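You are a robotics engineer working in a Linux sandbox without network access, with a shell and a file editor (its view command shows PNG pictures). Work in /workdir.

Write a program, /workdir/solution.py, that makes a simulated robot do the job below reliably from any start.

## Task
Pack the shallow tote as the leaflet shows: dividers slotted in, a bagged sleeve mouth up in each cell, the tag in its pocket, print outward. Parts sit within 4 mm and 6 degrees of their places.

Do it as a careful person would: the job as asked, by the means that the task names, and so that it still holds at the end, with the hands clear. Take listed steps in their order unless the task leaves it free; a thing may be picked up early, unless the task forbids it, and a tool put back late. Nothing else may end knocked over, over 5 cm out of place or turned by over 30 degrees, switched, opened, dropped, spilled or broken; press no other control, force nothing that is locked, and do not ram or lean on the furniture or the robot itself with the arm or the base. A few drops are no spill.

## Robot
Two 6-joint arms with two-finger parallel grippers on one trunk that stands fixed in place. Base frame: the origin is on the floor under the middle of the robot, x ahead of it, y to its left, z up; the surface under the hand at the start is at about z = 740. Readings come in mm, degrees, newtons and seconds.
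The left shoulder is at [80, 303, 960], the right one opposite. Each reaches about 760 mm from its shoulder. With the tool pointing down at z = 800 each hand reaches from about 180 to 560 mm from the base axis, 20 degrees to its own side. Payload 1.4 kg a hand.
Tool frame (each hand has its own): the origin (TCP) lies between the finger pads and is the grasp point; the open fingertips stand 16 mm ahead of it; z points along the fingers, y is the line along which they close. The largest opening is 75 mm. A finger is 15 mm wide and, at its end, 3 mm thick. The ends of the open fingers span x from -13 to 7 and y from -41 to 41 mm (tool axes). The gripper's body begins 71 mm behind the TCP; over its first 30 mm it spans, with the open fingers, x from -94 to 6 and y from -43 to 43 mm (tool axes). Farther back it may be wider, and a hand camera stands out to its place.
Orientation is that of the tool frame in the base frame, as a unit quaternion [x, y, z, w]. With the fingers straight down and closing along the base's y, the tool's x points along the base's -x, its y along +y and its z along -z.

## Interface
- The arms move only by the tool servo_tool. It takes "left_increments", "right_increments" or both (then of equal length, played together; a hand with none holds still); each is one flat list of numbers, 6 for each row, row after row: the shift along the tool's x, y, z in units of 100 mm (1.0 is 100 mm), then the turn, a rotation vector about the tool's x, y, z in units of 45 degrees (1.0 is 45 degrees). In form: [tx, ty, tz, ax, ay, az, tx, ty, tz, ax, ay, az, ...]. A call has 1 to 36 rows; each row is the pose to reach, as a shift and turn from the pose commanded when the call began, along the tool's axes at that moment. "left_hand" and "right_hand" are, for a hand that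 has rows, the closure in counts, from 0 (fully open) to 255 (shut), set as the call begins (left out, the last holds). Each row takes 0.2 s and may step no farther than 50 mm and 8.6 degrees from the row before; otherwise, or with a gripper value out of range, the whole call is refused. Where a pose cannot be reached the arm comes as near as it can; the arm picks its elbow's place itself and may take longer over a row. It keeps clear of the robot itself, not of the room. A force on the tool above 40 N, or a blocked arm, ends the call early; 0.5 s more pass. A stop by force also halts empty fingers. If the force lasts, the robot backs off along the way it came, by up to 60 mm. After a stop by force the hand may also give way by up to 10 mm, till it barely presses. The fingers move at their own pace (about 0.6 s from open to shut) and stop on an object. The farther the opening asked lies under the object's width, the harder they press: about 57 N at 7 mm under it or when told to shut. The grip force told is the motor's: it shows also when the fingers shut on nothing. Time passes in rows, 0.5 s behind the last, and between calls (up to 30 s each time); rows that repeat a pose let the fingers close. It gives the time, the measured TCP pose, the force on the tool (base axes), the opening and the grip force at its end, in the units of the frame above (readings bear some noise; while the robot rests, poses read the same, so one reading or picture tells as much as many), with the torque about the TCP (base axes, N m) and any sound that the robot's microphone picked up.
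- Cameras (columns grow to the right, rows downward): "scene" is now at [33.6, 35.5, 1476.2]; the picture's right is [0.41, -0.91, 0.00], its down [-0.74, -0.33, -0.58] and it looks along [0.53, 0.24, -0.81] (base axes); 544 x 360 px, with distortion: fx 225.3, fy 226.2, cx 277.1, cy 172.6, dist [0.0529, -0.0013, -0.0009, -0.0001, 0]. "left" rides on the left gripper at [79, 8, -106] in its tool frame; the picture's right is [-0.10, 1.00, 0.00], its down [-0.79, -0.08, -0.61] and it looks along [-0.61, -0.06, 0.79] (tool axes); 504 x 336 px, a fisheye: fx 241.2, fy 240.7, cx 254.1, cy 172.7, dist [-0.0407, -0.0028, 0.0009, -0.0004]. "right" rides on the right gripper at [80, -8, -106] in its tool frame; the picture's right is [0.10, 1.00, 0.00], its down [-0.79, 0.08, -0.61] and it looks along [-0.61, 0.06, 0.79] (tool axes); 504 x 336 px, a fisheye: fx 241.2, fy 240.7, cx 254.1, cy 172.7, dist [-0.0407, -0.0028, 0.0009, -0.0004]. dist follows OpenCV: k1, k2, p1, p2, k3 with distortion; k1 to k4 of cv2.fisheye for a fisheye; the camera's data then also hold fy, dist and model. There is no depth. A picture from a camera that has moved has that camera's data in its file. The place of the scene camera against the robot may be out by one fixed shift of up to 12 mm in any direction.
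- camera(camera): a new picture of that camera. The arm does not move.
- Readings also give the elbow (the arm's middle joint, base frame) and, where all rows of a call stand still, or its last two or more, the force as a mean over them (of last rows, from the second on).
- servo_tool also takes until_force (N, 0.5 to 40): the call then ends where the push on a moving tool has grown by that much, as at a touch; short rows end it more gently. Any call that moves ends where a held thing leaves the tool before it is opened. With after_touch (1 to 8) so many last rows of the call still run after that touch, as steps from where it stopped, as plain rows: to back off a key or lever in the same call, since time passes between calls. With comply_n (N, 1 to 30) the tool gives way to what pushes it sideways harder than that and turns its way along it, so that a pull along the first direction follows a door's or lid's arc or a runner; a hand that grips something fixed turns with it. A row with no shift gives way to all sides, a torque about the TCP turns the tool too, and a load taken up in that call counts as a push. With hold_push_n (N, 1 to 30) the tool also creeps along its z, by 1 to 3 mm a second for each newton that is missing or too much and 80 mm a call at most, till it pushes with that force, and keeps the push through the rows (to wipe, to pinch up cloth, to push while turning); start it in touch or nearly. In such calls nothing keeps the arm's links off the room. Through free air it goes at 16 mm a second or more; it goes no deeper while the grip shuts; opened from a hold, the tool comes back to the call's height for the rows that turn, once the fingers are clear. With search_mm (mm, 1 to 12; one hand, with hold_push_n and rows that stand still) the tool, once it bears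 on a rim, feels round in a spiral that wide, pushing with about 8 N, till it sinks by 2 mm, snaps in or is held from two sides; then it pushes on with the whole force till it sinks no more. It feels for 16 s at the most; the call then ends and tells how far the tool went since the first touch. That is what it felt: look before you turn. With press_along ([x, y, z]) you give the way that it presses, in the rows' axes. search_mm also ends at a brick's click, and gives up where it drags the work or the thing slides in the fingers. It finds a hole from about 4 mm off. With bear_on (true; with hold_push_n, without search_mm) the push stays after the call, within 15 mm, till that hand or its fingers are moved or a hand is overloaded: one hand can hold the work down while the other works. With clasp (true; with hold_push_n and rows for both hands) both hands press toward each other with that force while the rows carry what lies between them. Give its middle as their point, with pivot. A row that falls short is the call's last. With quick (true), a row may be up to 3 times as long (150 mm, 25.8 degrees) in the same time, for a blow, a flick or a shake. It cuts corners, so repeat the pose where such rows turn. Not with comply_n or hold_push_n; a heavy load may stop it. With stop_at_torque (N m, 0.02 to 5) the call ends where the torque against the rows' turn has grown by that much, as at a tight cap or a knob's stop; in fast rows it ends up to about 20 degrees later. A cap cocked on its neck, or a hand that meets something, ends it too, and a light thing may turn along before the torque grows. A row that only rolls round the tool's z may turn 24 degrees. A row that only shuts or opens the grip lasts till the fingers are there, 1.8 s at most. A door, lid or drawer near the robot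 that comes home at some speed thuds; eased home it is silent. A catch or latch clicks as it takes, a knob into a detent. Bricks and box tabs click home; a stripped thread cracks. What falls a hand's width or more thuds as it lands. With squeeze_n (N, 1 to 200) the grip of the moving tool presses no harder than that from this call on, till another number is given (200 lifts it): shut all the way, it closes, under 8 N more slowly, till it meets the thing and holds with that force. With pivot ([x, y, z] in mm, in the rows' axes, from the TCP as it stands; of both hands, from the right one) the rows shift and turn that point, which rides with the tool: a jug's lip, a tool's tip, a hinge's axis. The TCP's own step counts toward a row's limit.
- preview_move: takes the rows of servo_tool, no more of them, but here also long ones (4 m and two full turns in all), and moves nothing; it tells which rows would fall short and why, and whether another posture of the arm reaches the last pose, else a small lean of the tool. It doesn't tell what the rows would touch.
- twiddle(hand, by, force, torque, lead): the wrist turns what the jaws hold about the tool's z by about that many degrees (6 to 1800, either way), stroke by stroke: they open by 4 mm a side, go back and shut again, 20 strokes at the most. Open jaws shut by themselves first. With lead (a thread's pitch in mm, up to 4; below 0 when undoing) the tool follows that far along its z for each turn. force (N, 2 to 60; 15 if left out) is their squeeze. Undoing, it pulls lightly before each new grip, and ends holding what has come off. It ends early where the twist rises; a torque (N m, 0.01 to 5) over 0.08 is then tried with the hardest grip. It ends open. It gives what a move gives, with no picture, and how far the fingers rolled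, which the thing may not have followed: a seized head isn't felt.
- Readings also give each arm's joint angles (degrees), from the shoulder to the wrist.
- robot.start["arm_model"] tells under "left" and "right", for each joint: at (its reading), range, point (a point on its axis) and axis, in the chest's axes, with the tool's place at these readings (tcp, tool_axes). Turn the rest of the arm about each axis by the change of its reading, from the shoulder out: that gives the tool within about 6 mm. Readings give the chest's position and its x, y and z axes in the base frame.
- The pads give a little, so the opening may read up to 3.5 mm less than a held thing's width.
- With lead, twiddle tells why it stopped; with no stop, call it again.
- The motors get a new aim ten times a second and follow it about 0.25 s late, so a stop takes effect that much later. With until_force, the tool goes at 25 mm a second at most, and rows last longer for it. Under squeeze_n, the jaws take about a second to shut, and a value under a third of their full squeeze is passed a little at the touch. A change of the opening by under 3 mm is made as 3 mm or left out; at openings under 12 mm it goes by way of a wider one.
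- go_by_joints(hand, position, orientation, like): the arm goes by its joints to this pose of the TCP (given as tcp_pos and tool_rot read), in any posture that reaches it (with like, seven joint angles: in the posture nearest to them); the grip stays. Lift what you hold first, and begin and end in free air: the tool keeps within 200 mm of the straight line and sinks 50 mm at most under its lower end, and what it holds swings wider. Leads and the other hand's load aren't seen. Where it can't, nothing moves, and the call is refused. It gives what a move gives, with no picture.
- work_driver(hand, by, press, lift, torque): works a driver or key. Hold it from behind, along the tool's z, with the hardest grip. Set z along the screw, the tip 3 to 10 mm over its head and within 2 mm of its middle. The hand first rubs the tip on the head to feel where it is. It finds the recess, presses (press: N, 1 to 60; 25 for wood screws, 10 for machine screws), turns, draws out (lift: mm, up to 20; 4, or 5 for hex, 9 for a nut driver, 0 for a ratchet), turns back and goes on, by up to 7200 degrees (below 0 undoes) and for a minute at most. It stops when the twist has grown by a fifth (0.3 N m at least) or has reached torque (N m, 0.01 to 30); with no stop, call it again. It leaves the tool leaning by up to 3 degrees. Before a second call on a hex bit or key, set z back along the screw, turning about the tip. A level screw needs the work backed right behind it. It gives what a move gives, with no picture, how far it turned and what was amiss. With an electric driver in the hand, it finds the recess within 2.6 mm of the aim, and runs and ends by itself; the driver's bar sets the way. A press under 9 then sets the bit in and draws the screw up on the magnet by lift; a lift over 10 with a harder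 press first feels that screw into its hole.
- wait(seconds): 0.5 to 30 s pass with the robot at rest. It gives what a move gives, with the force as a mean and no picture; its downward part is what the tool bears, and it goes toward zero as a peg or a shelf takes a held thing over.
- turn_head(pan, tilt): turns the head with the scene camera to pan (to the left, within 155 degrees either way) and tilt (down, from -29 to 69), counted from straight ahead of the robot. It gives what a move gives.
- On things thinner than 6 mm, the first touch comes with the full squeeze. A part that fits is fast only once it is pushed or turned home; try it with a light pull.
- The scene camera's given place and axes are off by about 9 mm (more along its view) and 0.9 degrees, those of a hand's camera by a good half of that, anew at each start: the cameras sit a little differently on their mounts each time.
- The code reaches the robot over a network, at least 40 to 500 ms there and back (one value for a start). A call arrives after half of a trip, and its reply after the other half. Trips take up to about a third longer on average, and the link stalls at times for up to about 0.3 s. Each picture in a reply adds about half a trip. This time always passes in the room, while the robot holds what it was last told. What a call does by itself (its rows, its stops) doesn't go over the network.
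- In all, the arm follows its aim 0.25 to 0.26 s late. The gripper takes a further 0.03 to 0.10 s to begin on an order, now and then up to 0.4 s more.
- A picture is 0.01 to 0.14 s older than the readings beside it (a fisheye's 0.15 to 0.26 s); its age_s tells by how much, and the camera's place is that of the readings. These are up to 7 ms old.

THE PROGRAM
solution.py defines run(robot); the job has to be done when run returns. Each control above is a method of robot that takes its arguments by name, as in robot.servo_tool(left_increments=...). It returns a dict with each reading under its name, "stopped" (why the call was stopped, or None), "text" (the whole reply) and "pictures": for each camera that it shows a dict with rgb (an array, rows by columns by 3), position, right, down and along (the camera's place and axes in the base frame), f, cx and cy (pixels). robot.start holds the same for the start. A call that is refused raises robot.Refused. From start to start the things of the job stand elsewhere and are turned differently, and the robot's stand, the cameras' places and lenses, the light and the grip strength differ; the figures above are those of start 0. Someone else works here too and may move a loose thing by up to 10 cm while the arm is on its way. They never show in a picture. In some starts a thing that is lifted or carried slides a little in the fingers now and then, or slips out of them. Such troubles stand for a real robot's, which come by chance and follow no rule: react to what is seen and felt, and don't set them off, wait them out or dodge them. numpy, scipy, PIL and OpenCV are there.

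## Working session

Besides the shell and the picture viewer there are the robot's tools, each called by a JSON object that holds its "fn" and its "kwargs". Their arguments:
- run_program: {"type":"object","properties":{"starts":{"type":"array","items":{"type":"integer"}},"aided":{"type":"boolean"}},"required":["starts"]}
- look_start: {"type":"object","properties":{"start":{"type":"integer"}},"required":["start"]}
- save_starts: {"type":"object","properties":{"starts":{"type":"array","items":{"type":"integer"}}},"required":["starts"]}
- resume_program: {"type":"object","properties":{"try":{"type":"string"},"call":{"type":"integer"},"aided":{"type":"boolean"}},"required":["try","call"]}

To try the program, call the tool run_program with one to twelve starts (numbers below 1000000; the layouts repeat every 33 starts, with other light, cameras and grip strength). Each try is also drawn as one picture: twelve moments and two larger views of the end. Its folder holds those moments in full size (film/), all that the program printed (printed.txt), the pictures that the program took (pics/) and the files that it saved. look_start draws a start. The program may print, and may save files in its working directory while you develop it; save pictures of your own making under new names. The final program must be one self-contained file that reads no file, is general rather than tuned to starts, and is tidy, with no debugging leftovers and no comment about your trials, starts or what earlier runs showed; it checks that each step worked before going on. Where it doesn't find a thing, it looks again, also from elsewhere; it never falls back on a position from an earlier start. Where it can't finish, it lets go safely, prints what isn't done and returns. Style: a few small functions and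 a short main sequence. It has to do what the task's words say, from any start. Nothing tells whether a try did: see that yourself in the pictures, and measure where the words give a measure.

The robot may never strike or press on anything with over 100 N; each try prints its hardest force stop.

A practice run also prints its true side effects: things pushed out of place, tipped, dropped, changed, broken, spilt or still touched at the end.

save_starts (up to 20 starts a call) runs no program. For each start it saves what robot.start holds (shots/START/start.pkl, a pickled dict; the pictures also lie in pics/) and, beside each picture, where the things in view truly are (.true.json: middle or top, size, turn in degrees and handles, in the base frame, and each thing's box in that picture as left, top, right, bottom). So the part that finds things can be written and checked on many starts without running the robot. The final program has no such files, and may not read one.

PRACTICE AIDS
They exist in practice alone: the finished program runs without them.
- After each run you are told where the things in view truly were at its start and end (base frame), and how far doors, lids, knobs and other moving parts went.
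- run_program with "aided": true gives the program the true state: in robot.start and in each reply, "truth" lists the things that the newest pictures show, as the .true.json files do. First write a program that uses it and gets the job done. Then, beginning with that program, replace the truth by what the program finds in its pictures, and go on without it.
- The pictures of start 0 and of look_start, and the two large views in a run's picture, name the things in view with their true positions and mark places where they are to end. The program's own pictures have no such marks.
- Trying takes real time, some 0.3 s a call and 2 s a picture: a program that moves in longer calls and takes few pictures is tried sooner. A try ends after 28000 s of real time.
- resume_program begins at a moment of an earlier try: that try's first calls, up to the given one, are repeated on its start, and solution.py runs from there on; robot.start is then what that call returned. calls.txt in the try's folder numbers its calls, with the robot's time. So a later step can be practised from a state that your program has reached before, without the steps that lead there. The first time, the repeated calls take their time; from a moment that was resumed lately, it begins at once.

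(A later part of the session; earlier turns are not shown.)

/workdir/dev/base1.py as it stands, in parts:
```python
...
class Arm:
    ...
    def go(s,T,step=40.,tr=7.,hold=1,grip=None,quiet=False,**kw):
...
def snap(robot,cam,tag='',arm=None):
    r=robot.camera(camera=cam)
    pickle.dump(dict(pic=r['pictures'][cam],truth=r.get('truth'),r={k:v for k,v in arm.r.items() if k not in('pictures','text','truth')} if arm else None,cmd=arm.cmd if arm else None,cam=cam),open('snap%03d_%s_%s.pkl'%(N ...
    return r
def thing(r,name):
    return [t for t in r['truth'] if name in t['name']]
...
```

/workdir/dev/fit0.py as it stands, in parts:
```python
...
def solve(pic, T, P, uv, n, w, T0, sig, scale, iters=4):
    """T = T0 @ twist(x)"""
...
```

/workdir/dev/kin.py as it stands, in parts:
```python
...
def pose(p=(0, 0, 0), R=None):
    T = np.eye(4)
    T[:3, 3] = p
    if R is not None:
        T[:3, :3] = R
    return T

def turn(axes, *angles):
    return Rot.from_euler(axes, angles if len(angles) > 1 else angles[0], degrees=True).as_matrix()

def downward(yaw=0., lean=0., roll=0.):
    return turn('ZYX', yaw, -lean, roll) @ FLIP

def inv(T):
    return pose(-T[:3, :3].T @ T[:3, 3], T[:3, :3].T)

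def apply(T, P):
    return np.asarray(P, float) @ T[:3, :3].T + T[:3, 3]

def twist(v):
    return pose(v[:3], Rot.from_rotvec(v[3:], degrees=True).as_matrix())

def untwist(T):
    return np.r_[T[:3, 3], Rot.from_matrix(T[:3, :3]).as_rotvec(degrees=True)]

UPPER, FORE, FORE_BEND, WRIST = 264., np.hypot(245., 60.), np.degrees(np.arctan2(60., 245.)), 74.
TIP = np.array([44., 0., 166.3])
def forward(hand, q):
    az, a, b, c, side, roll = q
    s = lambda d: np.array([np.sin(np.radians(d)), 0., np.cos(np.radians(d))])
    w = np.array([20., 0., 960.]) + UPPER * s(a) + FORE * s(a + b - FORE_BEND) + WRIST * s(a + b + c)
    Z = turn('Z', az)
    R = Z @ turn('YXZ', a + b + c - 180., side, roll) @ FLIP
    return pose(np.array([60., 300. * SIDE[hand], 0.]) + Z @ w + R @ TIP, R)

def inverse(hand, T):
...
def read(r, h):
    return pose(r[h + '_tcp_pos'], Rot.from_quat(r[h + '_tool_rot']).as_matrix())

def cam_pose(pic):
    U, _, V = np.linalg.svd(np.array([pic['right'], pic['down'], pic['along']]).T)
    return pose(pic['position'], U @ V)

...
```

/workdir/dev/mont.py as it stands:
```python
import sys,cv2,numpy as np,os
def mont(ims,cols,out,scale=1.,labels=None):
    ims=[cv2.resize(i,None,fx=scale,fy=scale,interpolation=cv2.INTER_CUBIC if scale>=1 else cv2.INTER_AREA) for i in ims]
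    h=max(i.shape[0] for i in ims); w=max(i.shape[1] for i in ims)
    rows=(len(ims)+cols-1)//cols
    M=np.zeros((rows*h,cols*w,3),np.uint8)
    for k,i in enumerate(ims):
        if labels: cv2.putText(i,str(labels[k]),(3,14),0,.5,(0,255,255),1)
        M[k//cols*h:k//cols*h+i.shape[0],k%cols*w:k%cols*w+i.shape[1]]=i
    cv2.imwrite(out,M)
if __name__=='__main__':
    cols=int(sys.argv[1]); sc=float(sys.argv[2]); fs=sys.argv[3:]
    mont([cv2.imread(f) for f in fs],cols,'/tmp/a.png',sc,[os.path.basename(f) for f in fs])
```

View /tmp/a.png

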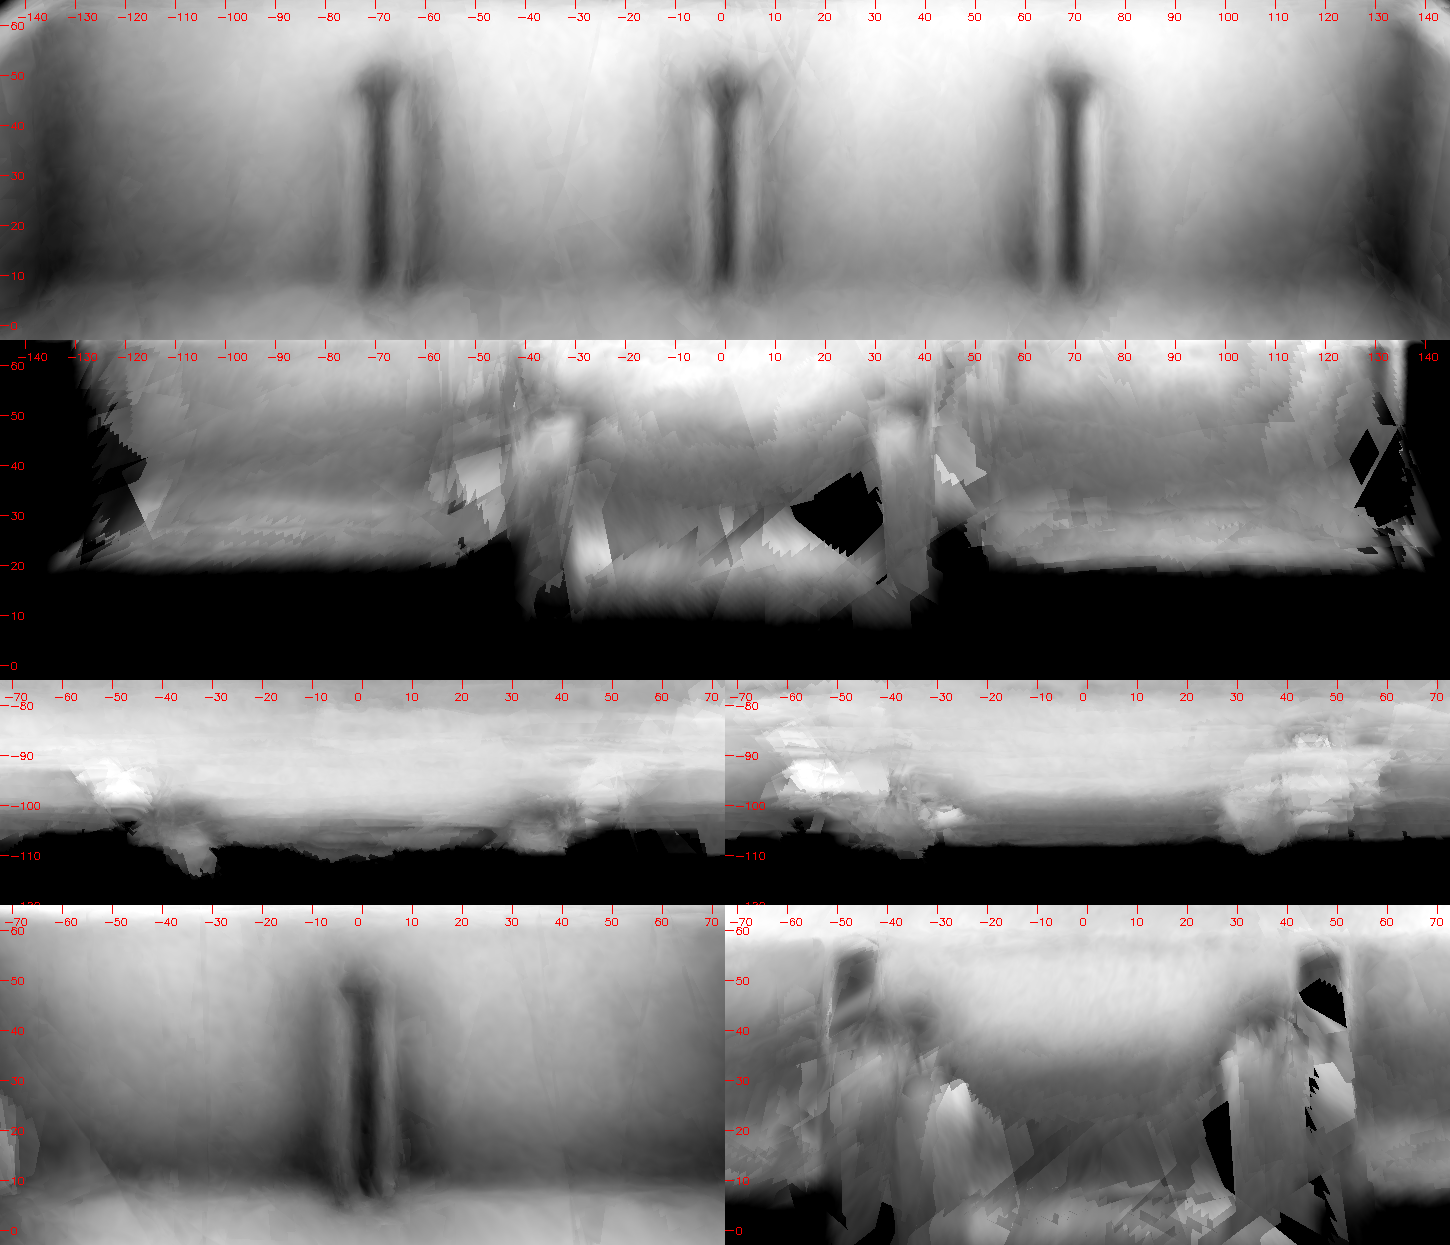

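```bash
cd /workdir; cat > /tmp/c.py <<'E'
import sys,pickle,glob; sys.path.insert(0,'/workdir/dev')
from fit0 import *
import importlib.util
from scipy.optimize import least_squares
sys.path.insert(0,'/tmp'); import t as tt
np.set_printoptions(precision=2,suppress=True,linewidth=160)
F=pickle.load(open('/tmp/fits.pkl','rb'))
G=dict(L=150,W=100,l=138,w=88.1,H=60,fl=147.5,fw=97)
def grav(h,q):
    # lever arms for point masses: forearm mid, wrist, gripper
    def pts(q):
        T=forward(h,q); az,a,b,c=q[:4]
        return np.array([apply(T,[-44,0,-110])[2], apply(T,-TIP)[2]-WRIST*np.cos(np.radians(a+b+c)), UPPER*np.cos(np.radians(a))])
    return np.array([(pts(q+e*.1)-pts(q-e*.1))/np.radians(.2) for e in np.eye(6)])@[1,1.2,1.5]/-1000
for h in ['right','left']:
    S=[]
    prev=None
    for i,(d,T) in enumerate(F):
        if d['cam']!=h: continue
        q=inverse(h,read(d['r'],h))[0]; sg=np.sign(q-prev) if prev is not None else np.zeros(6); prev=q
        if i in (32,34,22): continue
        Tt=cam_pose(d['pic'])@T
        T,E,uv,n,r,H=tt.fit(d['pic'],Tt,G)
        S.append((q,inv(read(d['r'],h))@cam_pose(d['pic']),T,np.linalg.cholesky(H).T,grav(h,q),sg,(inverse(h,d['cmd'])[0]-q)))
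    print(h,'cam in tool sd',np.std([untwist(inv(S[0][1])@s[1]) for s in S],0))
    C0=S[0][1]
    for name,use in [('off',[1,0,0,0,0]),('off+grav',[1,1,0,0,0]),('off+grav+back',[1,1,1,0,0]),('off+grav+cmd',[1,1,0,1,0]),('off+grav+scale',[1,1,0,0,1]),('all',[1,1,1,1,1])]:
        def res(x,raw=False):
            Tt=pose([411+x[0],-116+x[1],740],turn('Z',-93+x[2]))@pose([0,4,0]); o=[]
            for q,C,T,Lh,g,sg,dc in S:
                qq=q+x[9:15]+use[1]*x[15:21]*g+use[2]*x[21:27]*sg+use[3]*x[27:33]*dc+use[4]*x[33:39]*(q-[0,45,90,45,0,0])/50
                P=inv(forward(h,qq)@C0@twist(x[3:9]))@Tt
                e=untwist(inv(T)@P)
                o.append(e if raw else np.linalg.solve(np.linalg.cholesky(np.linalg.inv(Lh.T@Lh)*.5+np.diag([.3,.3,.3,.1,.1,.1])**2),e))
            if raw: return np.array(o)
            return np.r_[np.concatenate(o),x/np.r_[.5,.5,.5,5,5,5,1,1,1,[3]*6,[5]*6,[1]*18]]
        s=least_squares(res,np.zeros(39),loss='soft_l1'); x=s.x
        print(name,'rms',res(x,True).std(0),'\n  tote',x[:3],'cam',x[3:9],'off',x[9:15],'\n  grav',x[15:21],'back',x[21:27],'cmd',x[27:33],'scale',x[33:39])
E
python3 /tmp/c.py
```

```text
right cam in tool sd [0.18 0.26 0.24 0.06 0.07 0.05]
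off rms [0.77 0.86 0.82 0.22 0.11 0.18] 
  tote [3.03 0.24 0.28] cam [ 0.07 -0.95 -7.64 -0.4   0.06  0.28] off [-0.34 -0.27  0.6  -1.39  0.51 -1.77] 
  grav [0. 0. 0. 0. 0. 0.] back [0. 0. 0. 0. 0. 0.] cmd [0. 0. 0. 0. 0. 0.] scale [0. 0. 0. 0. 0. 0.]
off+grav rms [0.71 0.89 0.39 0.21 0.13 0.18] 
  tote [0.88 0.18 0.46] cam [ 0.08 -1.68 -6.92 -0.43  0.03  0.24] off [-0.23 -1.49  0.81 -1.41  0.56 -1.7 ] 
  grav [-0.    0.83  0.41  4.44  3.38  0.  ] back [0. 0. 0. 0. 0. 0.] cmd [0. 0. 0. 0. 0. 0.] scale [0. 0. 0. 0. 0. 0.]
off+grav+back rms [0.55 0.84 0.38 0.21 0.13 0.15] 
  tote [1.22 0.21 0.42] cam [ 0.19 -1.3  -7.68 -0.45  0.03  0.24] off [-0.24 -1.22  0.62 -1.44  0.55 -1.78] 
  grav [-0.    0.73  0.6   2.98  4.95  0.  ] back [-0.09  0.04  0.05 -0.01  0.01  0.02] cmd [0. 0. 0. 0. 0. 0.] scale [0. 0. 0. 0. 0. 0.]
off+grav+cmd rms [0.71 0.91 0.37 0.21 0.13 0.19] 
  tote [0.94 0.19 0.45] cam [ 0.14 -1.74 -6.89 -0.44  0.03  0.24] off [-0.23 -1.47  0.9  -1.38  0.56 -1.72] 
  grav [0.   0.84 0.15 4.63 4.   0.  ] back [ 0.  0.  0. -0.  0.  0.] cmd [-0.04 -0.02  0.01  0.05  0.05  0.13] scale [0. 0. 0. 0. 0. 0.]
off+grav+scale rms [0.69 0.84 0.39 0.21 0.15 0.18] 
  tote [1.21 0.21 0.4 ] cam [ 0.14 -1.99 -6.44 -0.42  0.03  0.24] off [-0.22 -1.2  -0.15 -1.16  0.56 -1.74] 
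  grav [0.   0.73 1.72 1.62 0.22 0.  ] back [-0.  0. -0. -0. -0.  0.] cmd [-0.  0. -0.  0.  0.  0.] scale [-0.04  0.41  0.31 -0.01 -0.23  0.  ]
all rms [0.49 0.87 0.39 0.22 0.14 0.16] 
  tote [0.62 0.16 0.41] cam [ 0.21 -1.68 -7.14 -0.45  0.01  0.23] off [-0.24 -0.42 -0.09 -1.28  0.55 -1.8 ] 
  grav [-0.    0.07  1.97  0.46  0.36  0.  ] back [-0.1   0.04  0.03 -0.02 -0.02  0.02] cmd [ 0.16 -0.06 -0.06 -0.01  0.17  0.2 ] scale [ 0.06  0.8   0.18 -0.06 -0.29 -0.03]
left cam in tool sd [0.62 0.4  0.55 0.04 0.06 0.06]
off rms [1.14 0.9  0.7  0.34 0.1  0.17] 
  tote [ 1.04 -4.63 -0.28] cam [-1.28  0.3   1.78  0.06  0.03 -0.04] off [-0.18  0.06  0.4  -1.42 -0.03  1.61] 
  grav [0. 0. 0. 0. 0. 0.] back [0. 0. 0. 0. 0. 0.] cmd [0. 0. 0. 0. 0. 0.] scale [0. 0. 0. 0. 0. 0.]
off+grav rms [1.03 0.94 0.57 0.29 0.15 0.19] 
  tote [ 0.53 -0.82 -0.03] cam [-1.12 -0.47  1.98 -0.05  0.01 -0.09] off [-0.1  -2.32  4.14 -1.94  0.18  1.76] 
  grav [-0.    1.2  -4.05  0.52  5.26  0.  ] back [0. 0. 0. 0. 0. 0.] cmd [0. 0. 0. 0. 0. 0.] scale [0. 0. 0. 0. 0. 0.]
off+grav+back rms [0.64 0.75 0.55 0.28 0.15 0.14] 
  tote [ 1.03 -3.15 -0.29] cam [-0.97  0.88  1.31 -0.08 -0.02 -0.1 ] off [-0.2  -1.23  4.78 -2.03  0.23  1.55] 
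  grav [-0.    0.84 -6.5   5.35  4.56 -0.  ] back [-0.1  -0.02 -0.05  0.03  0.03  0.05] cmd [0. 0. 0. 0. 0. 0.] scale [0. 0. 0. 0. 0. 0.]
off+grav+cmd rms [1.06 0.84 0.63 0.29 0.15 0.21] 
  tote [ 0.67 -1.42 -0.02] cam [-1.17 -0.54  2.06 -0.09  0.03 -0.07] off [-0.1  -2.31  3.45 -1.79  0.2   1.78] 
  grav [-0.    1.32 -3.38  1.29  5.66  0.  ] back [-0.  0.  0. -0. -0. -0.] cmd [ 0.42 -0.02  0.07  0.06  0.26 -0.08] scale [0. 0. 0. 0. 0. 0.]
off+grav+scale rms [0.86 1.02 0.62 0.29 0.15 0.14] 
  tote [ 0.69 -1.14 -0.12] cam [-1.04 -0.39  1.02 -0.21 -0.04 -0.12] off [-0.91 -0.96  3.73 -1.76  0.3   1.7 ] 
  grav [-0.    0.38 -4.08 -0.3   1.3   0.  ] back [ 0.  0. -0. -0. -0.  0.] cmd [-0.  0. -0.  0. -0.  0.] scale [-0.75  0.37 -0.1  -0.23 -0.58  0.01]
all rms [0.59 0.59 0.69 0.28 0.14 0.13] 
  tote [ 1.02 -3.08 -0.28] cam [-0.57 -0.93  2.62 -0.11  0.05 -0.1 ] off [-0.2  -1.1   2.71 -1.37  0.31  1.64] 
  grav [ 0.    0.6  -3.41  0.48  0.42 -0.  ] back [-0.09 -0.01 -0.07  0.08  0.05  0.1 ] cmd [ 0.07 -0.08  0.07 -0.07  0.2  -0.46] scale [ 0.11  0.29 -0.21 -0.61 -0.28  0.06]
```

```bash
cd /workdir; cat dev/kin.py dev/base1.py > solution.py; cat >> solution.py <<'E'
def run(robot):
    L=Arm(robot,'left'); R=Arm(robot,'right'); rng=np.random.default_rng(0)
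    for A,p in ((L,[300,350,950]),(R,[330,-300,950])):
        T=pose(p,downward())
        A.r=robot.go_by_joints(hand=A.h,position=[float(x) for x in p],orientation=[float(x) for x in Rot.from_matrix(T[:3,:3]).as_quat()]); A.cmd=T
        print(A.r['clock'],read(A.r,A.h)[:3,3]-p, A.r['stopped'])
    R.go(pose([400,-100,930],downward()))
    r=snap(robot,'right','tote',R); t=thing(r,'blue tote')[0]; print(t)
    Tt=pose(t['centre'],turn('Z',t['yaw']))@pose([0,4,-30])
    for p,yaw,lean in [([0,-60,110],90,0),([0,-80,100],90,10),([-30,-80,100],70,10),([30,-80,100],110,10),([0,-104,95],0,0),([-50,-104,95],0,0),([-50,-112,95],0,0),([-50,-92,95],0,0),([0,-40,90],90,0),([0,-40,50],90,0),([0,-40,45],90,12),([-30,-40,45],90,12),([-30,-25,45],90,5),([-30,-25,40],90,0),([-30,-25,110],90,0)]:
        T=Tt@pose(p,downward(yaw,lean)); print(inverse('right',T))
        R.go(T,hold=3,step=25); r=snap(robot,'right','tote',R)
        if thing(r,'blue tote')[0]['centre']!=t['centre']: print('moved'); return
    # small moves
    log=[]
    def mv(T,**k):
        R.go(T,quiet=True,**k); log.append((inverse('right',T)[0],inverse('right',read(R.r,'right'))[0],R.r['right_ft_force'],R.r['clock']))
    T=pose([430,-80,860],downward(20,10)); mv(T)
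    R.r=robot.wait(seconds=2); log.append((inverse('right',T)[0],inverse('right',read(R.r,'right'))[0],R.r['right_ft_force'],R.r['clock']))
    q=inverse('right',T)[0]
    for d in [.2]*7+[-.2]*12+[.2]*9+[-1,-1,1,1,-.5,-.5,-.5,.5,.5,.5,-3,3]:
        q=q+d; mv(forward('right',q),hold=0)
    for k in range(6):
        mv(pose([430,-80,880-k*8],downward(20,10)),hold=0)
    pickle.dump(log,open('log.pkl','wb'))
    # fingers
    R.go(pose([400,-220,860],downward(0,-20)))
    for w in (0,85,170,255,200,100,0):
        R.go(R.cmd,grip=w,hold=5); snap(robot,'right','own',R)
    # stand
    r=snap(robot,'scene','',R)
    for p,yaw,lean in [([470,-330,860],12,0),([470,-330,860],-60,10),([470,-400,850],-78,10),([470,-340,850],100,10),([400,-430,870],12,0),([400,-400,870],100,0)]:
        R.go(pose(p,downward(yaw,lean)),hold=3); snap(robot,'right','stand',R)
    R.go(pose([400,-220,900],downward(0,0)))
    r=snap(robot,'right','',R); t=thing(r,'blue tote')[0]; print(t)
    Tt=pose(t['centre'],turn('Z',t['yaw']))@pose([0,4,-30])
    G=pose([-144,-40,55],downward(90,0))
    R.go(pose([0,0,50])@Tt@G,grip=100); R.go(Tt@G); R.go(R.cmd,grip=255,hold=5)
    for a in (10,20,30,40,48):
        R.go(Tt@pose(R=turn('Z',a))@G,step=10,tr=3); print(thing(snap(robot,'right','wall',R),'blue tote'))
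    R.go(R.cmd,grip=100,hold=5)
    R.go(pose([0,0,100])@R.cmd); snap(robot,'scene','',R)
E
```

```text
(no output)
```

{"fn": "run_program", "kwargs": {"starts": [20], "aided": true}}

```text
start 20: the program ran to its end; ended at 140 s after 128 calls; force stops 0; side effects: none; picture: runs/005_start20/film.png
truly, at the start (base frame, mm): shallow blue tote middle [491.0, -47.0, 770.0], turned -5.0 degrees; long divider middle [502.0, -307.0, 768.0], turned 12.0 degrees; cross divider middle [561.0, -344.0, 768.0], turned 12.0 degrees; cross divider middle [570.0, -391.0, 768.0], turned 12.0 degrees; cross divider middle [580.0, -438.0, 768.0], turned 12.0 degrees; green tote tag middle [411.0, -435.0, 783.0], turned -78.0 degrees; small bagged sleeve middle [427.0, 124.0, 755.0], turned -92.0 degrees; small bagged sleeve middle [336.0, 300.0, 755.0], turned -18.0 degrees; small bagged sleeve middle [426.0, 425.0, 755.0], turned 37.0 degrees; small bagged sleeve middle [302.0, 412.0, 755.0], turned 76.0 degrees; small bagged sleeve middle [503.0, 225.0, 755.0], turned -99.0 degrees; small bagged sleeve middle [571.0, 340.0, 755.0], turned 96.0 degrees; small bagged sleeve middle [600.0, 204.0, 755.0], turned 26.0 degrees; small bagged sleeve middle [419.0, 240.0, 755.0], turned 129.0 degrees; divider stand middle [514.0, -378.0, 753.0], turned -78.0 degrees
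truly, at the end (base frame, mm): shallow blue tote middle [499.0, -43.0, 770.0], turned 43.0 degrees; long divider middle [502.0, -307.0, 768.0], turned 12.0 degrees; cross divider middle [561.0, -344.0, 768.0], turned 12.0 degrees; cross divider middle [570.0, -391.0, 768.0], turned 12.0 degrees; cross divider middle [580.0, -438.0, 768.0], turned 12.0 degrees; green tote tag middle [411.0, -435.0, 783.0], turned -78.0 degrees; small bagged sleeve middle [427.0, 124.0, 755.0], turned -92.0 degrees; small bagged sleeve middle [336.0, 300.0, 755.0], turned -18.0 degrees; small bagged sleeve middle [426.0, 425.0, 755.0], turned 37.0 degrees; small bagged sleeve middle [302.0, 412.0, 755.0], turned 76.0 degrees; small bagged sleeve middle [503.0, 225.0, 755.0], turned -99.0 degrees; small bagged sleeve middle [571.0, 340.0, 755.0], turned 96.0 degrees; small bagged sleeve middle [600.0, 204.0, 755.0], turned 26.0 degrees; small bagged sleeve middle [419.0, 240.0, 755.0], turned 129.0 degrees; divider stand middle [514.0, -378.0, 753.0], turned -78.0 degrees
 None
right go [ 400. -430.  870.] err [ 0.4  2.2 -3.2] dq [ 0.2   0.27  0.33 -0.41  0.42  0.43] F [1.5, -0.1, -0.4] w 75.0 None
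right go [ 400. -400.  870.] err [-1.5 -0.6 -1.4] dq [-0.08  0.18  0.09  0.04 -0.08 -0.43] F [1.9, -0.3, 0.5] w 75.0 None
right go [ 400. -220.  900.] err [ 0.7 -1.  -0.3] dq [-0.22 -0.35  0.52 -0.66  0.13  0.22] F [-0.8, -1.2, -0.1] w 75.0 None
{'name': 'shallow blue tote', 'centre': [491.0, -47.0, 770.0], 'size': [300.0, 208.0, 60.0], 'yaw': -5.0, 'tilt': 0, 'foot_top_z': [740.0, 800.0]}
right go [344.4 -70.3 845. ] err [-0.1  0.3  0.8] dq [-0.03  0.09 -0.33  0.36  0.12 -0.24] F [-1.7, -2.9, 0.1] w 46.0 None
right go [344.4 -70.3 795. ] err [-0.4  0.9  3. ] dq [ 0.07 -0.26 -0.35  0.61  0.11 -0.33] F [1.4, 0.4, 1.3] w 46.0 None
right go [344.4 -70.3 795. ] err [-2.2 -0.6  1.2] dq [ 0.02 -0.29  0.19  0.32  0.23 -0.53] F [0.5, 1.0, 0.1] w 11.5 None
right go [351.4 -95.4 795. ] err [-0.4  2.4  0.7] dq [ 0.17  0.2  -0.57  0.27  0.13 -1.44] F [1.5, 1.7, 0.3] w 11.5 None
[{'name': 'shallow blue tote', 'centre': [495.0, -43.0, 770.0], 'size': [300.0, 208.0, 60.0], 'yaw': 5.0, 'tilt': 0, 'foot_top_z': [740.0, 800.0]}]
right go [ 362.6 -118.9  795. ] err [-0.4  1.9 -0.2] dq [ 0.13 -0.04  0.04 -0.42  0.22 -1.16] F [-4.2, -2.6, 1.1] w 11.5 None
[{'name': 'shallow blue tote', 'centre': [495.0, -42.0, 770.0], 'size': [300.0, 208.0, 60.0], 'yaw': 15.0, 'tilt': 0, 'foot_top_z': [740.0, 800.0]}]
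right go [ 377.7 -140.1  795. ] err [ 1.3  2.  -0.3] dq [ 0.02 -0.13  0.22 -0.98  0.26 -1.1 ] F [0.5, 1.5, 0.3] w 11.5 None
[{'name': 'shallow blue tote', 'centre': [498.0, -43.0, 770.0], 'size': [300.0, 208.0, 60.0], 'yaw': 25.0, 'tilt': 0, 'foot_top_z': [740.0, 800.0]}]
right go [ 396.3 -158.4  795. ] err [ 3.1  2.2 -0.2] dq [-0.09  0.17 -0.28 -0.89  0.35 -1.74] F [2.1, 2.7, 0.1] w 11.8 None
[{'name': 'shallow blue tote', 'centre': [500.0, -43.0, 770.0], 'size': [300.0, 208.0, 60.0], 'yaw': 35.0, 'tilt': 0, 'foot_top_z': [740.0, 800.0]}]
right go [ 413.3 -170.5  795. ] err [ 1.5  2.  -0.4] dq [ 0.01 -0.2   0.43 -1.33  0.46 -1.43] F [-1.1, 0.8, 0.0] w 11.8 None
[{'name': 'shallow blue tote', 'centre': [499.0, -43.0, 770.0], 'size': [300.0, 208.0, 60.0], 'yaw': 43.0, 'tilt': 0, 'foot_top_z': [740.0, 800.0]}]
right go [ 413.3 -170.5  795. ] err [1.7 1.5 0. ] dq [ 0.04 -0.19  0.35 -1.07  0.16 -0.69] F [-2.6, -1.6, 0.5] w 45.8 None
right go [ 413.3 -170.5  895. ] err [-2.5 -1.1 -4. ] dq [-0.02 -0.1   1.06 -0.72  0.1  -0.16] F [0.2, -0.2, -1.0] w 45.8 None
```

```bash
cd /workdir/runs/005_start20; head -4 printed.txt | cut -c1-200; python3 - <<'E'
import cv2,sys,pickle,glob,numpy as np
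sys.path.insert(0,'/workdir/dev')
from mont import mont
np.set_printoptions(precision=2,suppress=True,linewidth=160,floatmode='fixed',sign=' ')
log=pickle.load(open('log.pkl','rb'))
q0=log[0][0]
for c,m,F,t in log: print('%.1f'%t,'%5.2f'%(c-q0)[0],m-q0 if abs(c-q0-(c-q0)[0]).max()<.01 else m-c)
fs=sorted(glob.glob('snap*right_tote*'))
def enh(im):
    b=im[...,2].astype(np.float32)+im[...,1]*.5-im[...,0]*.7
    return cv2.cvtColor(np.clip((b-20)*1.3,0,255).astype(np.uint8),cv2.COLOR_GRAY2BGR)
fs=[fs[i] for i in (2,5,6,7,10,11)]
mont([enh(pickle.load(open(f,'rb'))['pic']['rgb'])[:200,90:420] for f in fs],2,'/tmp/a.png',2.4,[f[4:7] for f in fs])
E
```

```text
1.1 [ 1.3  0.6 -0.4] None
2.2 [-0.6  0.2  0.2] None
right go [ 400. -100.  930.] err [-0.8  1.1  1.8] dq [ 0.07 -0.81  0.84 -0.7   0.3   0.04] F [-3.5, -1.5, -0.3] w 75.0 None
{'name': 'shallow blue tote', 'centre': [491.0, -47.0, 770.0], 'size': [300.0, 208.0, 60.0], 'yaw': -5.0, 'tilt': 0, 'foot_top_z': [740.0, 800.0]}
39.9  0.00 [ 0.15  0.29  0.20  0.04  0.18  0.17]
42.5  0.00 [ 0.17  0.28  0.22  0.03  0.18  0.15]
43.2  0.20 [ 0.23  0.29  0.17  0.21  0.11  0.21]
44.0  0.40 [ 0.47  0.34  0.53  0.35  0.31  0.39]
44.8  0.60 [ 0.46  0.51  0.63  0.33  0.30  0.65]
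45.5  0.80 [ 0.51  0.40  1.00  0.52  0.71  0.68]
46.3  1.00 [ 0.90  0.60  0.98  1.12  0.61  0.74]
47.1  1.20 [ 0.87  0.73  1.48  0.91  1.14  0.96]
47.9  1.40 [ 1.31  1.15  1.36  1.51  0.99  1.33]
48.7  1.20 [ 1.35  1.09  1.36  1.21  0.96  1.07]
49.8  1.00 [ 0.96  1.16  0.64  1.31  1.15  1.10]
50.6  0.80 [ 0.89  1.00  0.92  0.87  1.02  0.95]
51.5  0.60 [ 0.81  0.78  1.07  0.56  0.76  0.93]
52.3  0.40 [ 0.47  0.67  0.92  0.29  0.83  0.82]
53.0  0.20 [ 0.36  0.21  0.83 -0.34  0.37  0.42]
53.8  0.00 [ 0.05  0.04  0.33 -0.25  0.30  0.38]
54.6 -0.20 [ 0.10  0.15  0.21 -0.19 -0.22 -0.19]
55.4 -0.40 [-0.45 -0.18 -0.18 -0.49 -0.05 -0.09]
56.4 -0.60 [-0.37 -0.20 -0.41 -0.70 -0.51 -0.46]
57.1 -0.80 [-0.84 -0.47 -0.50 -0.97 -0.45 -0.45]
57.9 -1.00 [-0.78 -0.53 -0.85 -1.01 -0.91 -0.78]
58.7 -0.80 [-0.88 -0.63 -0.73 -0.93 -0.83 -0.59]
59.5 -0.60 [-0.73 -0.68 -0.39 -0.78 -0.70 -0.66]
60.2 -0.40 [-0.50 -0.55 -0.43 -0.40 -0.65 -0.43]
61.0 -0.20 [-0.49 -0.48 -0.06 -0.31 -0.07 -0.30]
61.8  0.00 [-0.28 -0.36  0.06 -0.19 -0.06 -0.16]
62.6  0.20 [ 0.01  0.08 -0.14  0.36  0.10 -0.02]
63.3  0.40 [ 0.17  0.06  0.60  0.19  0.30  0.25]
64.1  0.60 [ 0.43  0.58  0.47  0.78  0.29  0.32]
64.9  0.80 [ 0.70  0.51  0.86  0.68  0.37  0.63]
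65.8 -0.20 [ 0.33  0.38 -0.38  0.19 -0.25 -0.31]
66.5 -1.20 [-0.77 -0.84 -1.31 -0.68 -1.10 -1.10]
67.3 -0.20 [-0.41 -0.84 -0.06 -0.49 -0.28 -0.33]
68.1  0.80 [ 0.88  0.56  0.75  0.33  0.43  0.34]
68.9  0.30 [ 0.53  0.51  0.60  0.26  0.22  0.23]
69.7 -0.20 [-0.01  0.41 -0.08 -0.19 -0.11 -0.21]
70.4 -0.70 [-0.71  0.03 -0.86 -0.45 -0.22 -0.40]
71.2 -0.20 [-0.30 -0.02 -0.17 -0.35 -0.23 -0.37]
72.0  0.30 [ 0.08  0.29 -0.13  0.47  0.21  0.01]
72.8  0.80 [ 0.58  0.70  0.76  0.62  0.63  0.59]
73.7 -2.20 [-1.96 -1.94 -1.50 -2.31 -2.21 -2.32]
74.7  0.80 [ 0.76  0.73  0.69  0.50  0.68  0.54]
75.5  0.00 [ 0.24  0.28  0.59 -0.33  0.17  0.08]
76.3  0.00 [ 0.20 -0.19  0.43 -0.18  0.12  0.13]
77.0  0.00 [ 0.30 -0.62  0.22 -0.02  0.05  0.06]
77.8  0.00 [ 0.07 -0.61  0.05  0.25  0.12  0.18]
78.6  0.00 [ 0.04 -0.47 -0.03  0.19  0.12  0.07]
79.4  0.00 [ 0.12 -0.55  0.03  0.36  0.05  0.11]
```

View /tmp/a.png

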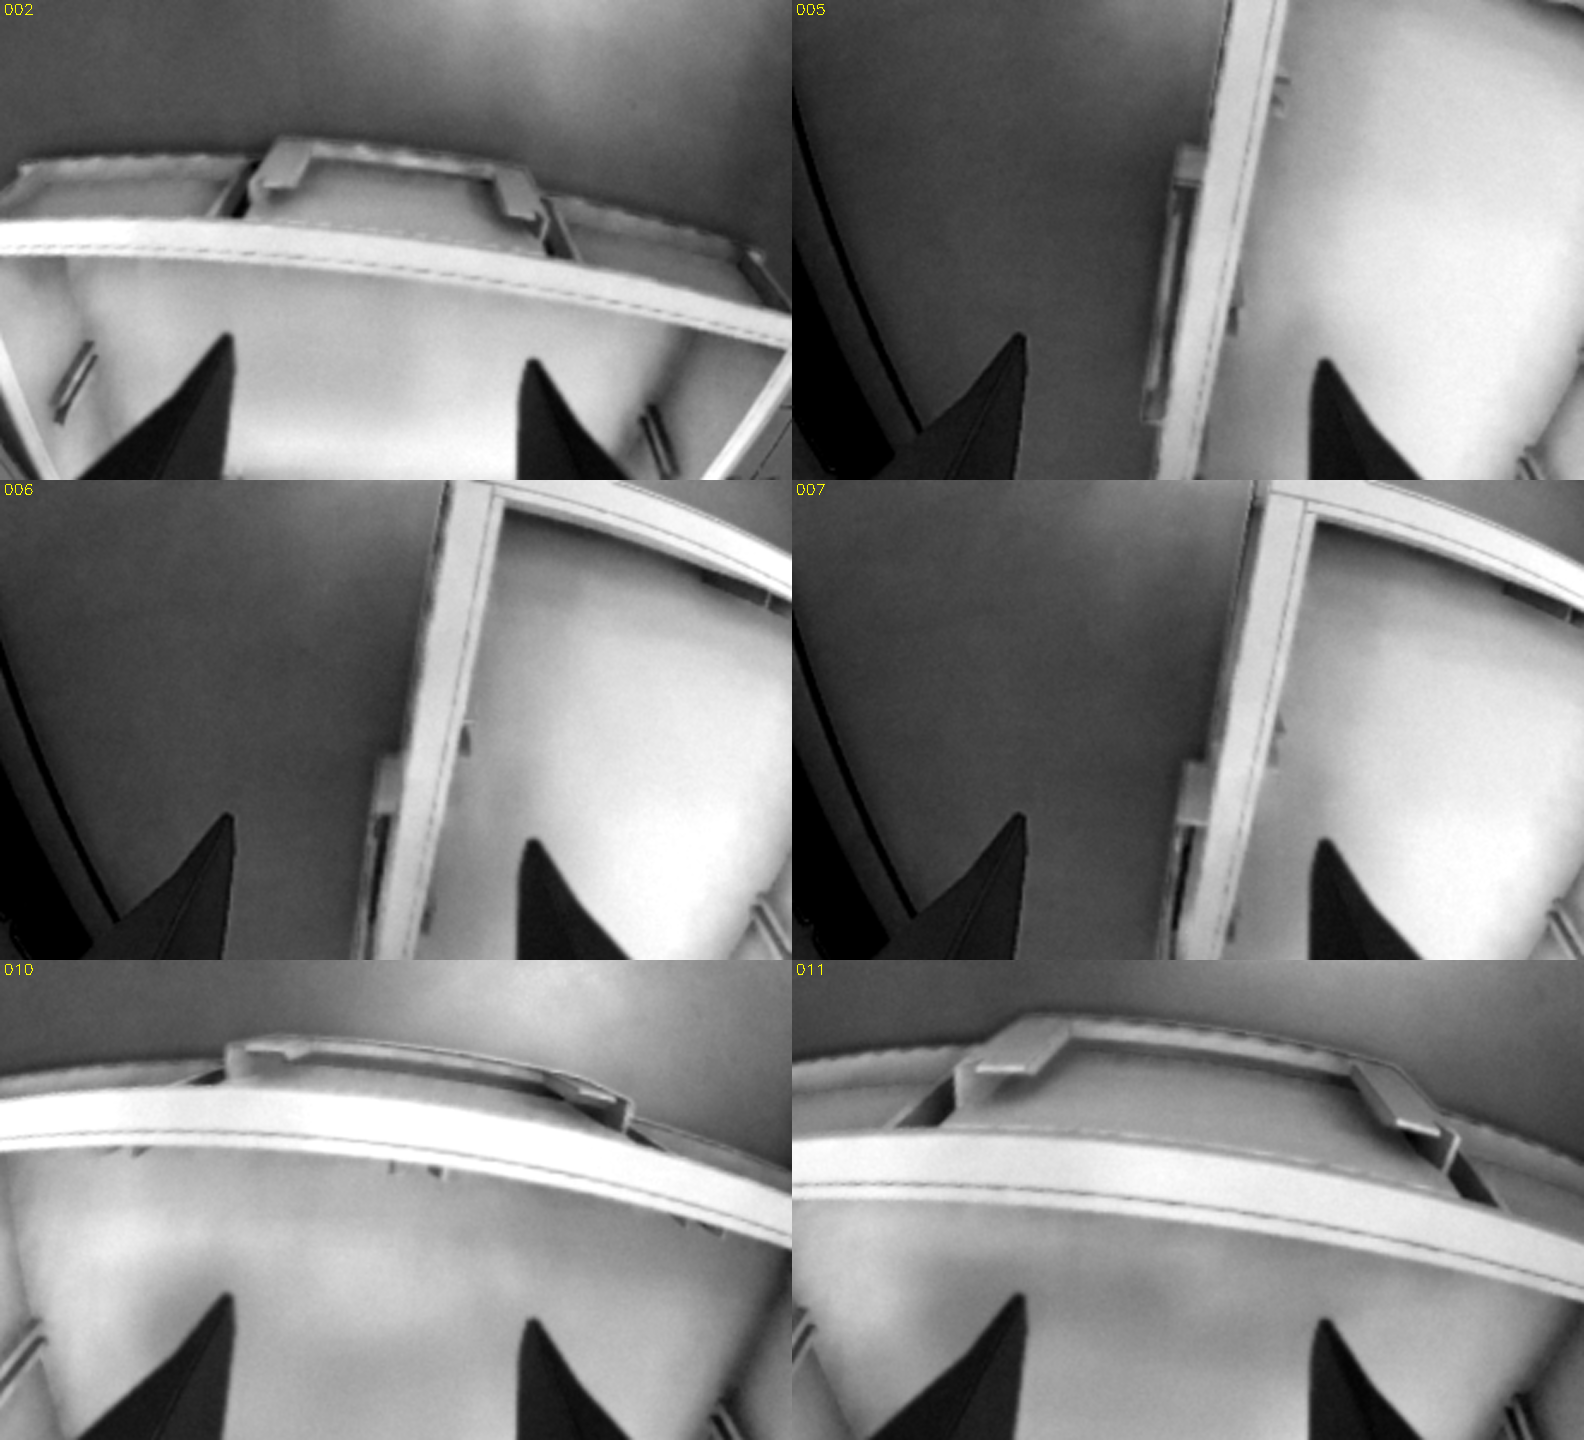

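```bash
cd /workdir; cat dev/kin.py dev/base1.py > solution.py; cat >> solution.py <<'E'
def run(robot):
    R=Arm(robot,'right')
    p=[330,-300,950]; T=pose(p,downward())
    R.r=robot.go_by_joints(hand=R.h,position=[float(x) for x in p],orientation=[float(x) for x in Rot.from_matrix(T[:3,:3]).as_quat()]); R.cmd=T
    def mv(T,**k):
        R.go(T,quiet=True,**k); snap(robot,'right','fr',R)
    T=pose([480,-60,860],downward(5,10)); mv(T)
    q=inverse('right',T)[0]
    for d in [.15]*7+[-.15]*10+[.15]*7+[-1,-1,1,1,-.5,-.5,.5,.5]:
        q=q+d; mv(forward('right',q),hold=0)
    for k in range(8):
        mv(pose([480,-60,880-k*8],downward(5,10)),hold=0)
    for k in range(8):
        mv(pose([480,-60+.7*(k if k<4 else 8-k),820-k*2],downward(5,10)),hold=0)
E
```

```text
(no output)
```

{"fn": "run_program", "kwargs": {"starts": [20], "aided": true}}

```text
start 20: the program ran to its end; ended at 47 s after 99 calls; force stops 0; side effects: none; picture: runs/006_start20/film.png
truly, at the start (base frame, mm): shallow blue tote middle [491.0, -47.0, 770.0], turned -5.0 degrees; long divider middle [502.0, -307.0, 768.0], turned 12.0 degrees; cross divider middle [561.0, -344.0, 768.0], turned 12.0 degrees; cross divider middle [570.0, -391.0, 768.0], turned 12.0 degrees; cross divider middle [580.0, -438.0, 768.0], turned 12.0 degrees; green tote tag middle [411.0, -435.0, 783.0], turned -78.0 degrees; small bagged sleeve middle [427.0, 124.0, 755.0], turned -92.0 degrees; small bagged sleeve middle [336.0, 300.0, 755.0], turned -18.0 degrees; small bagged sleeve middle [426.0, 425.0, 755.0], turned 37.0 degrees; small bagged sleeve middle [302.0, 412.0, 755.0], turned 76.0 degrees; small bagged sleeve middle [503.0, 225.0, 755.0], turned -99.0 degrees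; small bagged sleeve middle [571.0, 340.0, 755.0], turned 96.0 degrees; small bagged sleeve middle [600.0, 204.0, 755.0], turned 26.0 degrees; small bagged sleeve middle [419.0, 240.0, 755.0], turned 129.0 degrees; divider stand middle [514.0, -378.0, 753.0], turned -78.0 degrees
truly, at the end (base frame, mm): shallow blue tote middle [491.0, -47.0, 770.0], turned -5.0 degrees; long divider middle [502.0, -307.0, 768.0], turned 12.0 degrees; cross divider middle [561.0, -344.0, 768.0], turned 12.0 degrees; cross divider middle [570.0, -391.0, 768.0], turned 12.0 degrees; cross divider middle [580.0, -438.0, 768.0], turned 12.0 degrees; green tote tag middle [411.0, -435.0, 783.0], turned -78.0 degrees; small bagged sleeve middle [427.0, 124.0, 755.0], turned -92.0 degrees; small bagged sleeve middle [336.0, 300.0, 755.0], turned -18.0 degrees; small bagged sleeve middle [426.0, 425.0, 755.0], turned 37.0 degrees; small bagged sleeve middle [302.0, 412.0, 755.0], turned 76.0 degrees; small bagged sleeve middle [503.0, 225.0, 755.0], turned -99.0 degrees; small bagged sleeve middle [571.0, 340.0, 755.0], turned 96.0 degrees; small bagged sleeve middle [600.0, 204.0, 755.0], turned 26.0 degrees; small bagged sleeve middle [419.0, 240.0, 755.0], turned 129.0 degrees; divider stand middle [514.0, -378.0, 753.0], turned -78.0 degrees; tote leaflet middle [825.0, 24.0, 873.0], turned -85.0 degrees
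```

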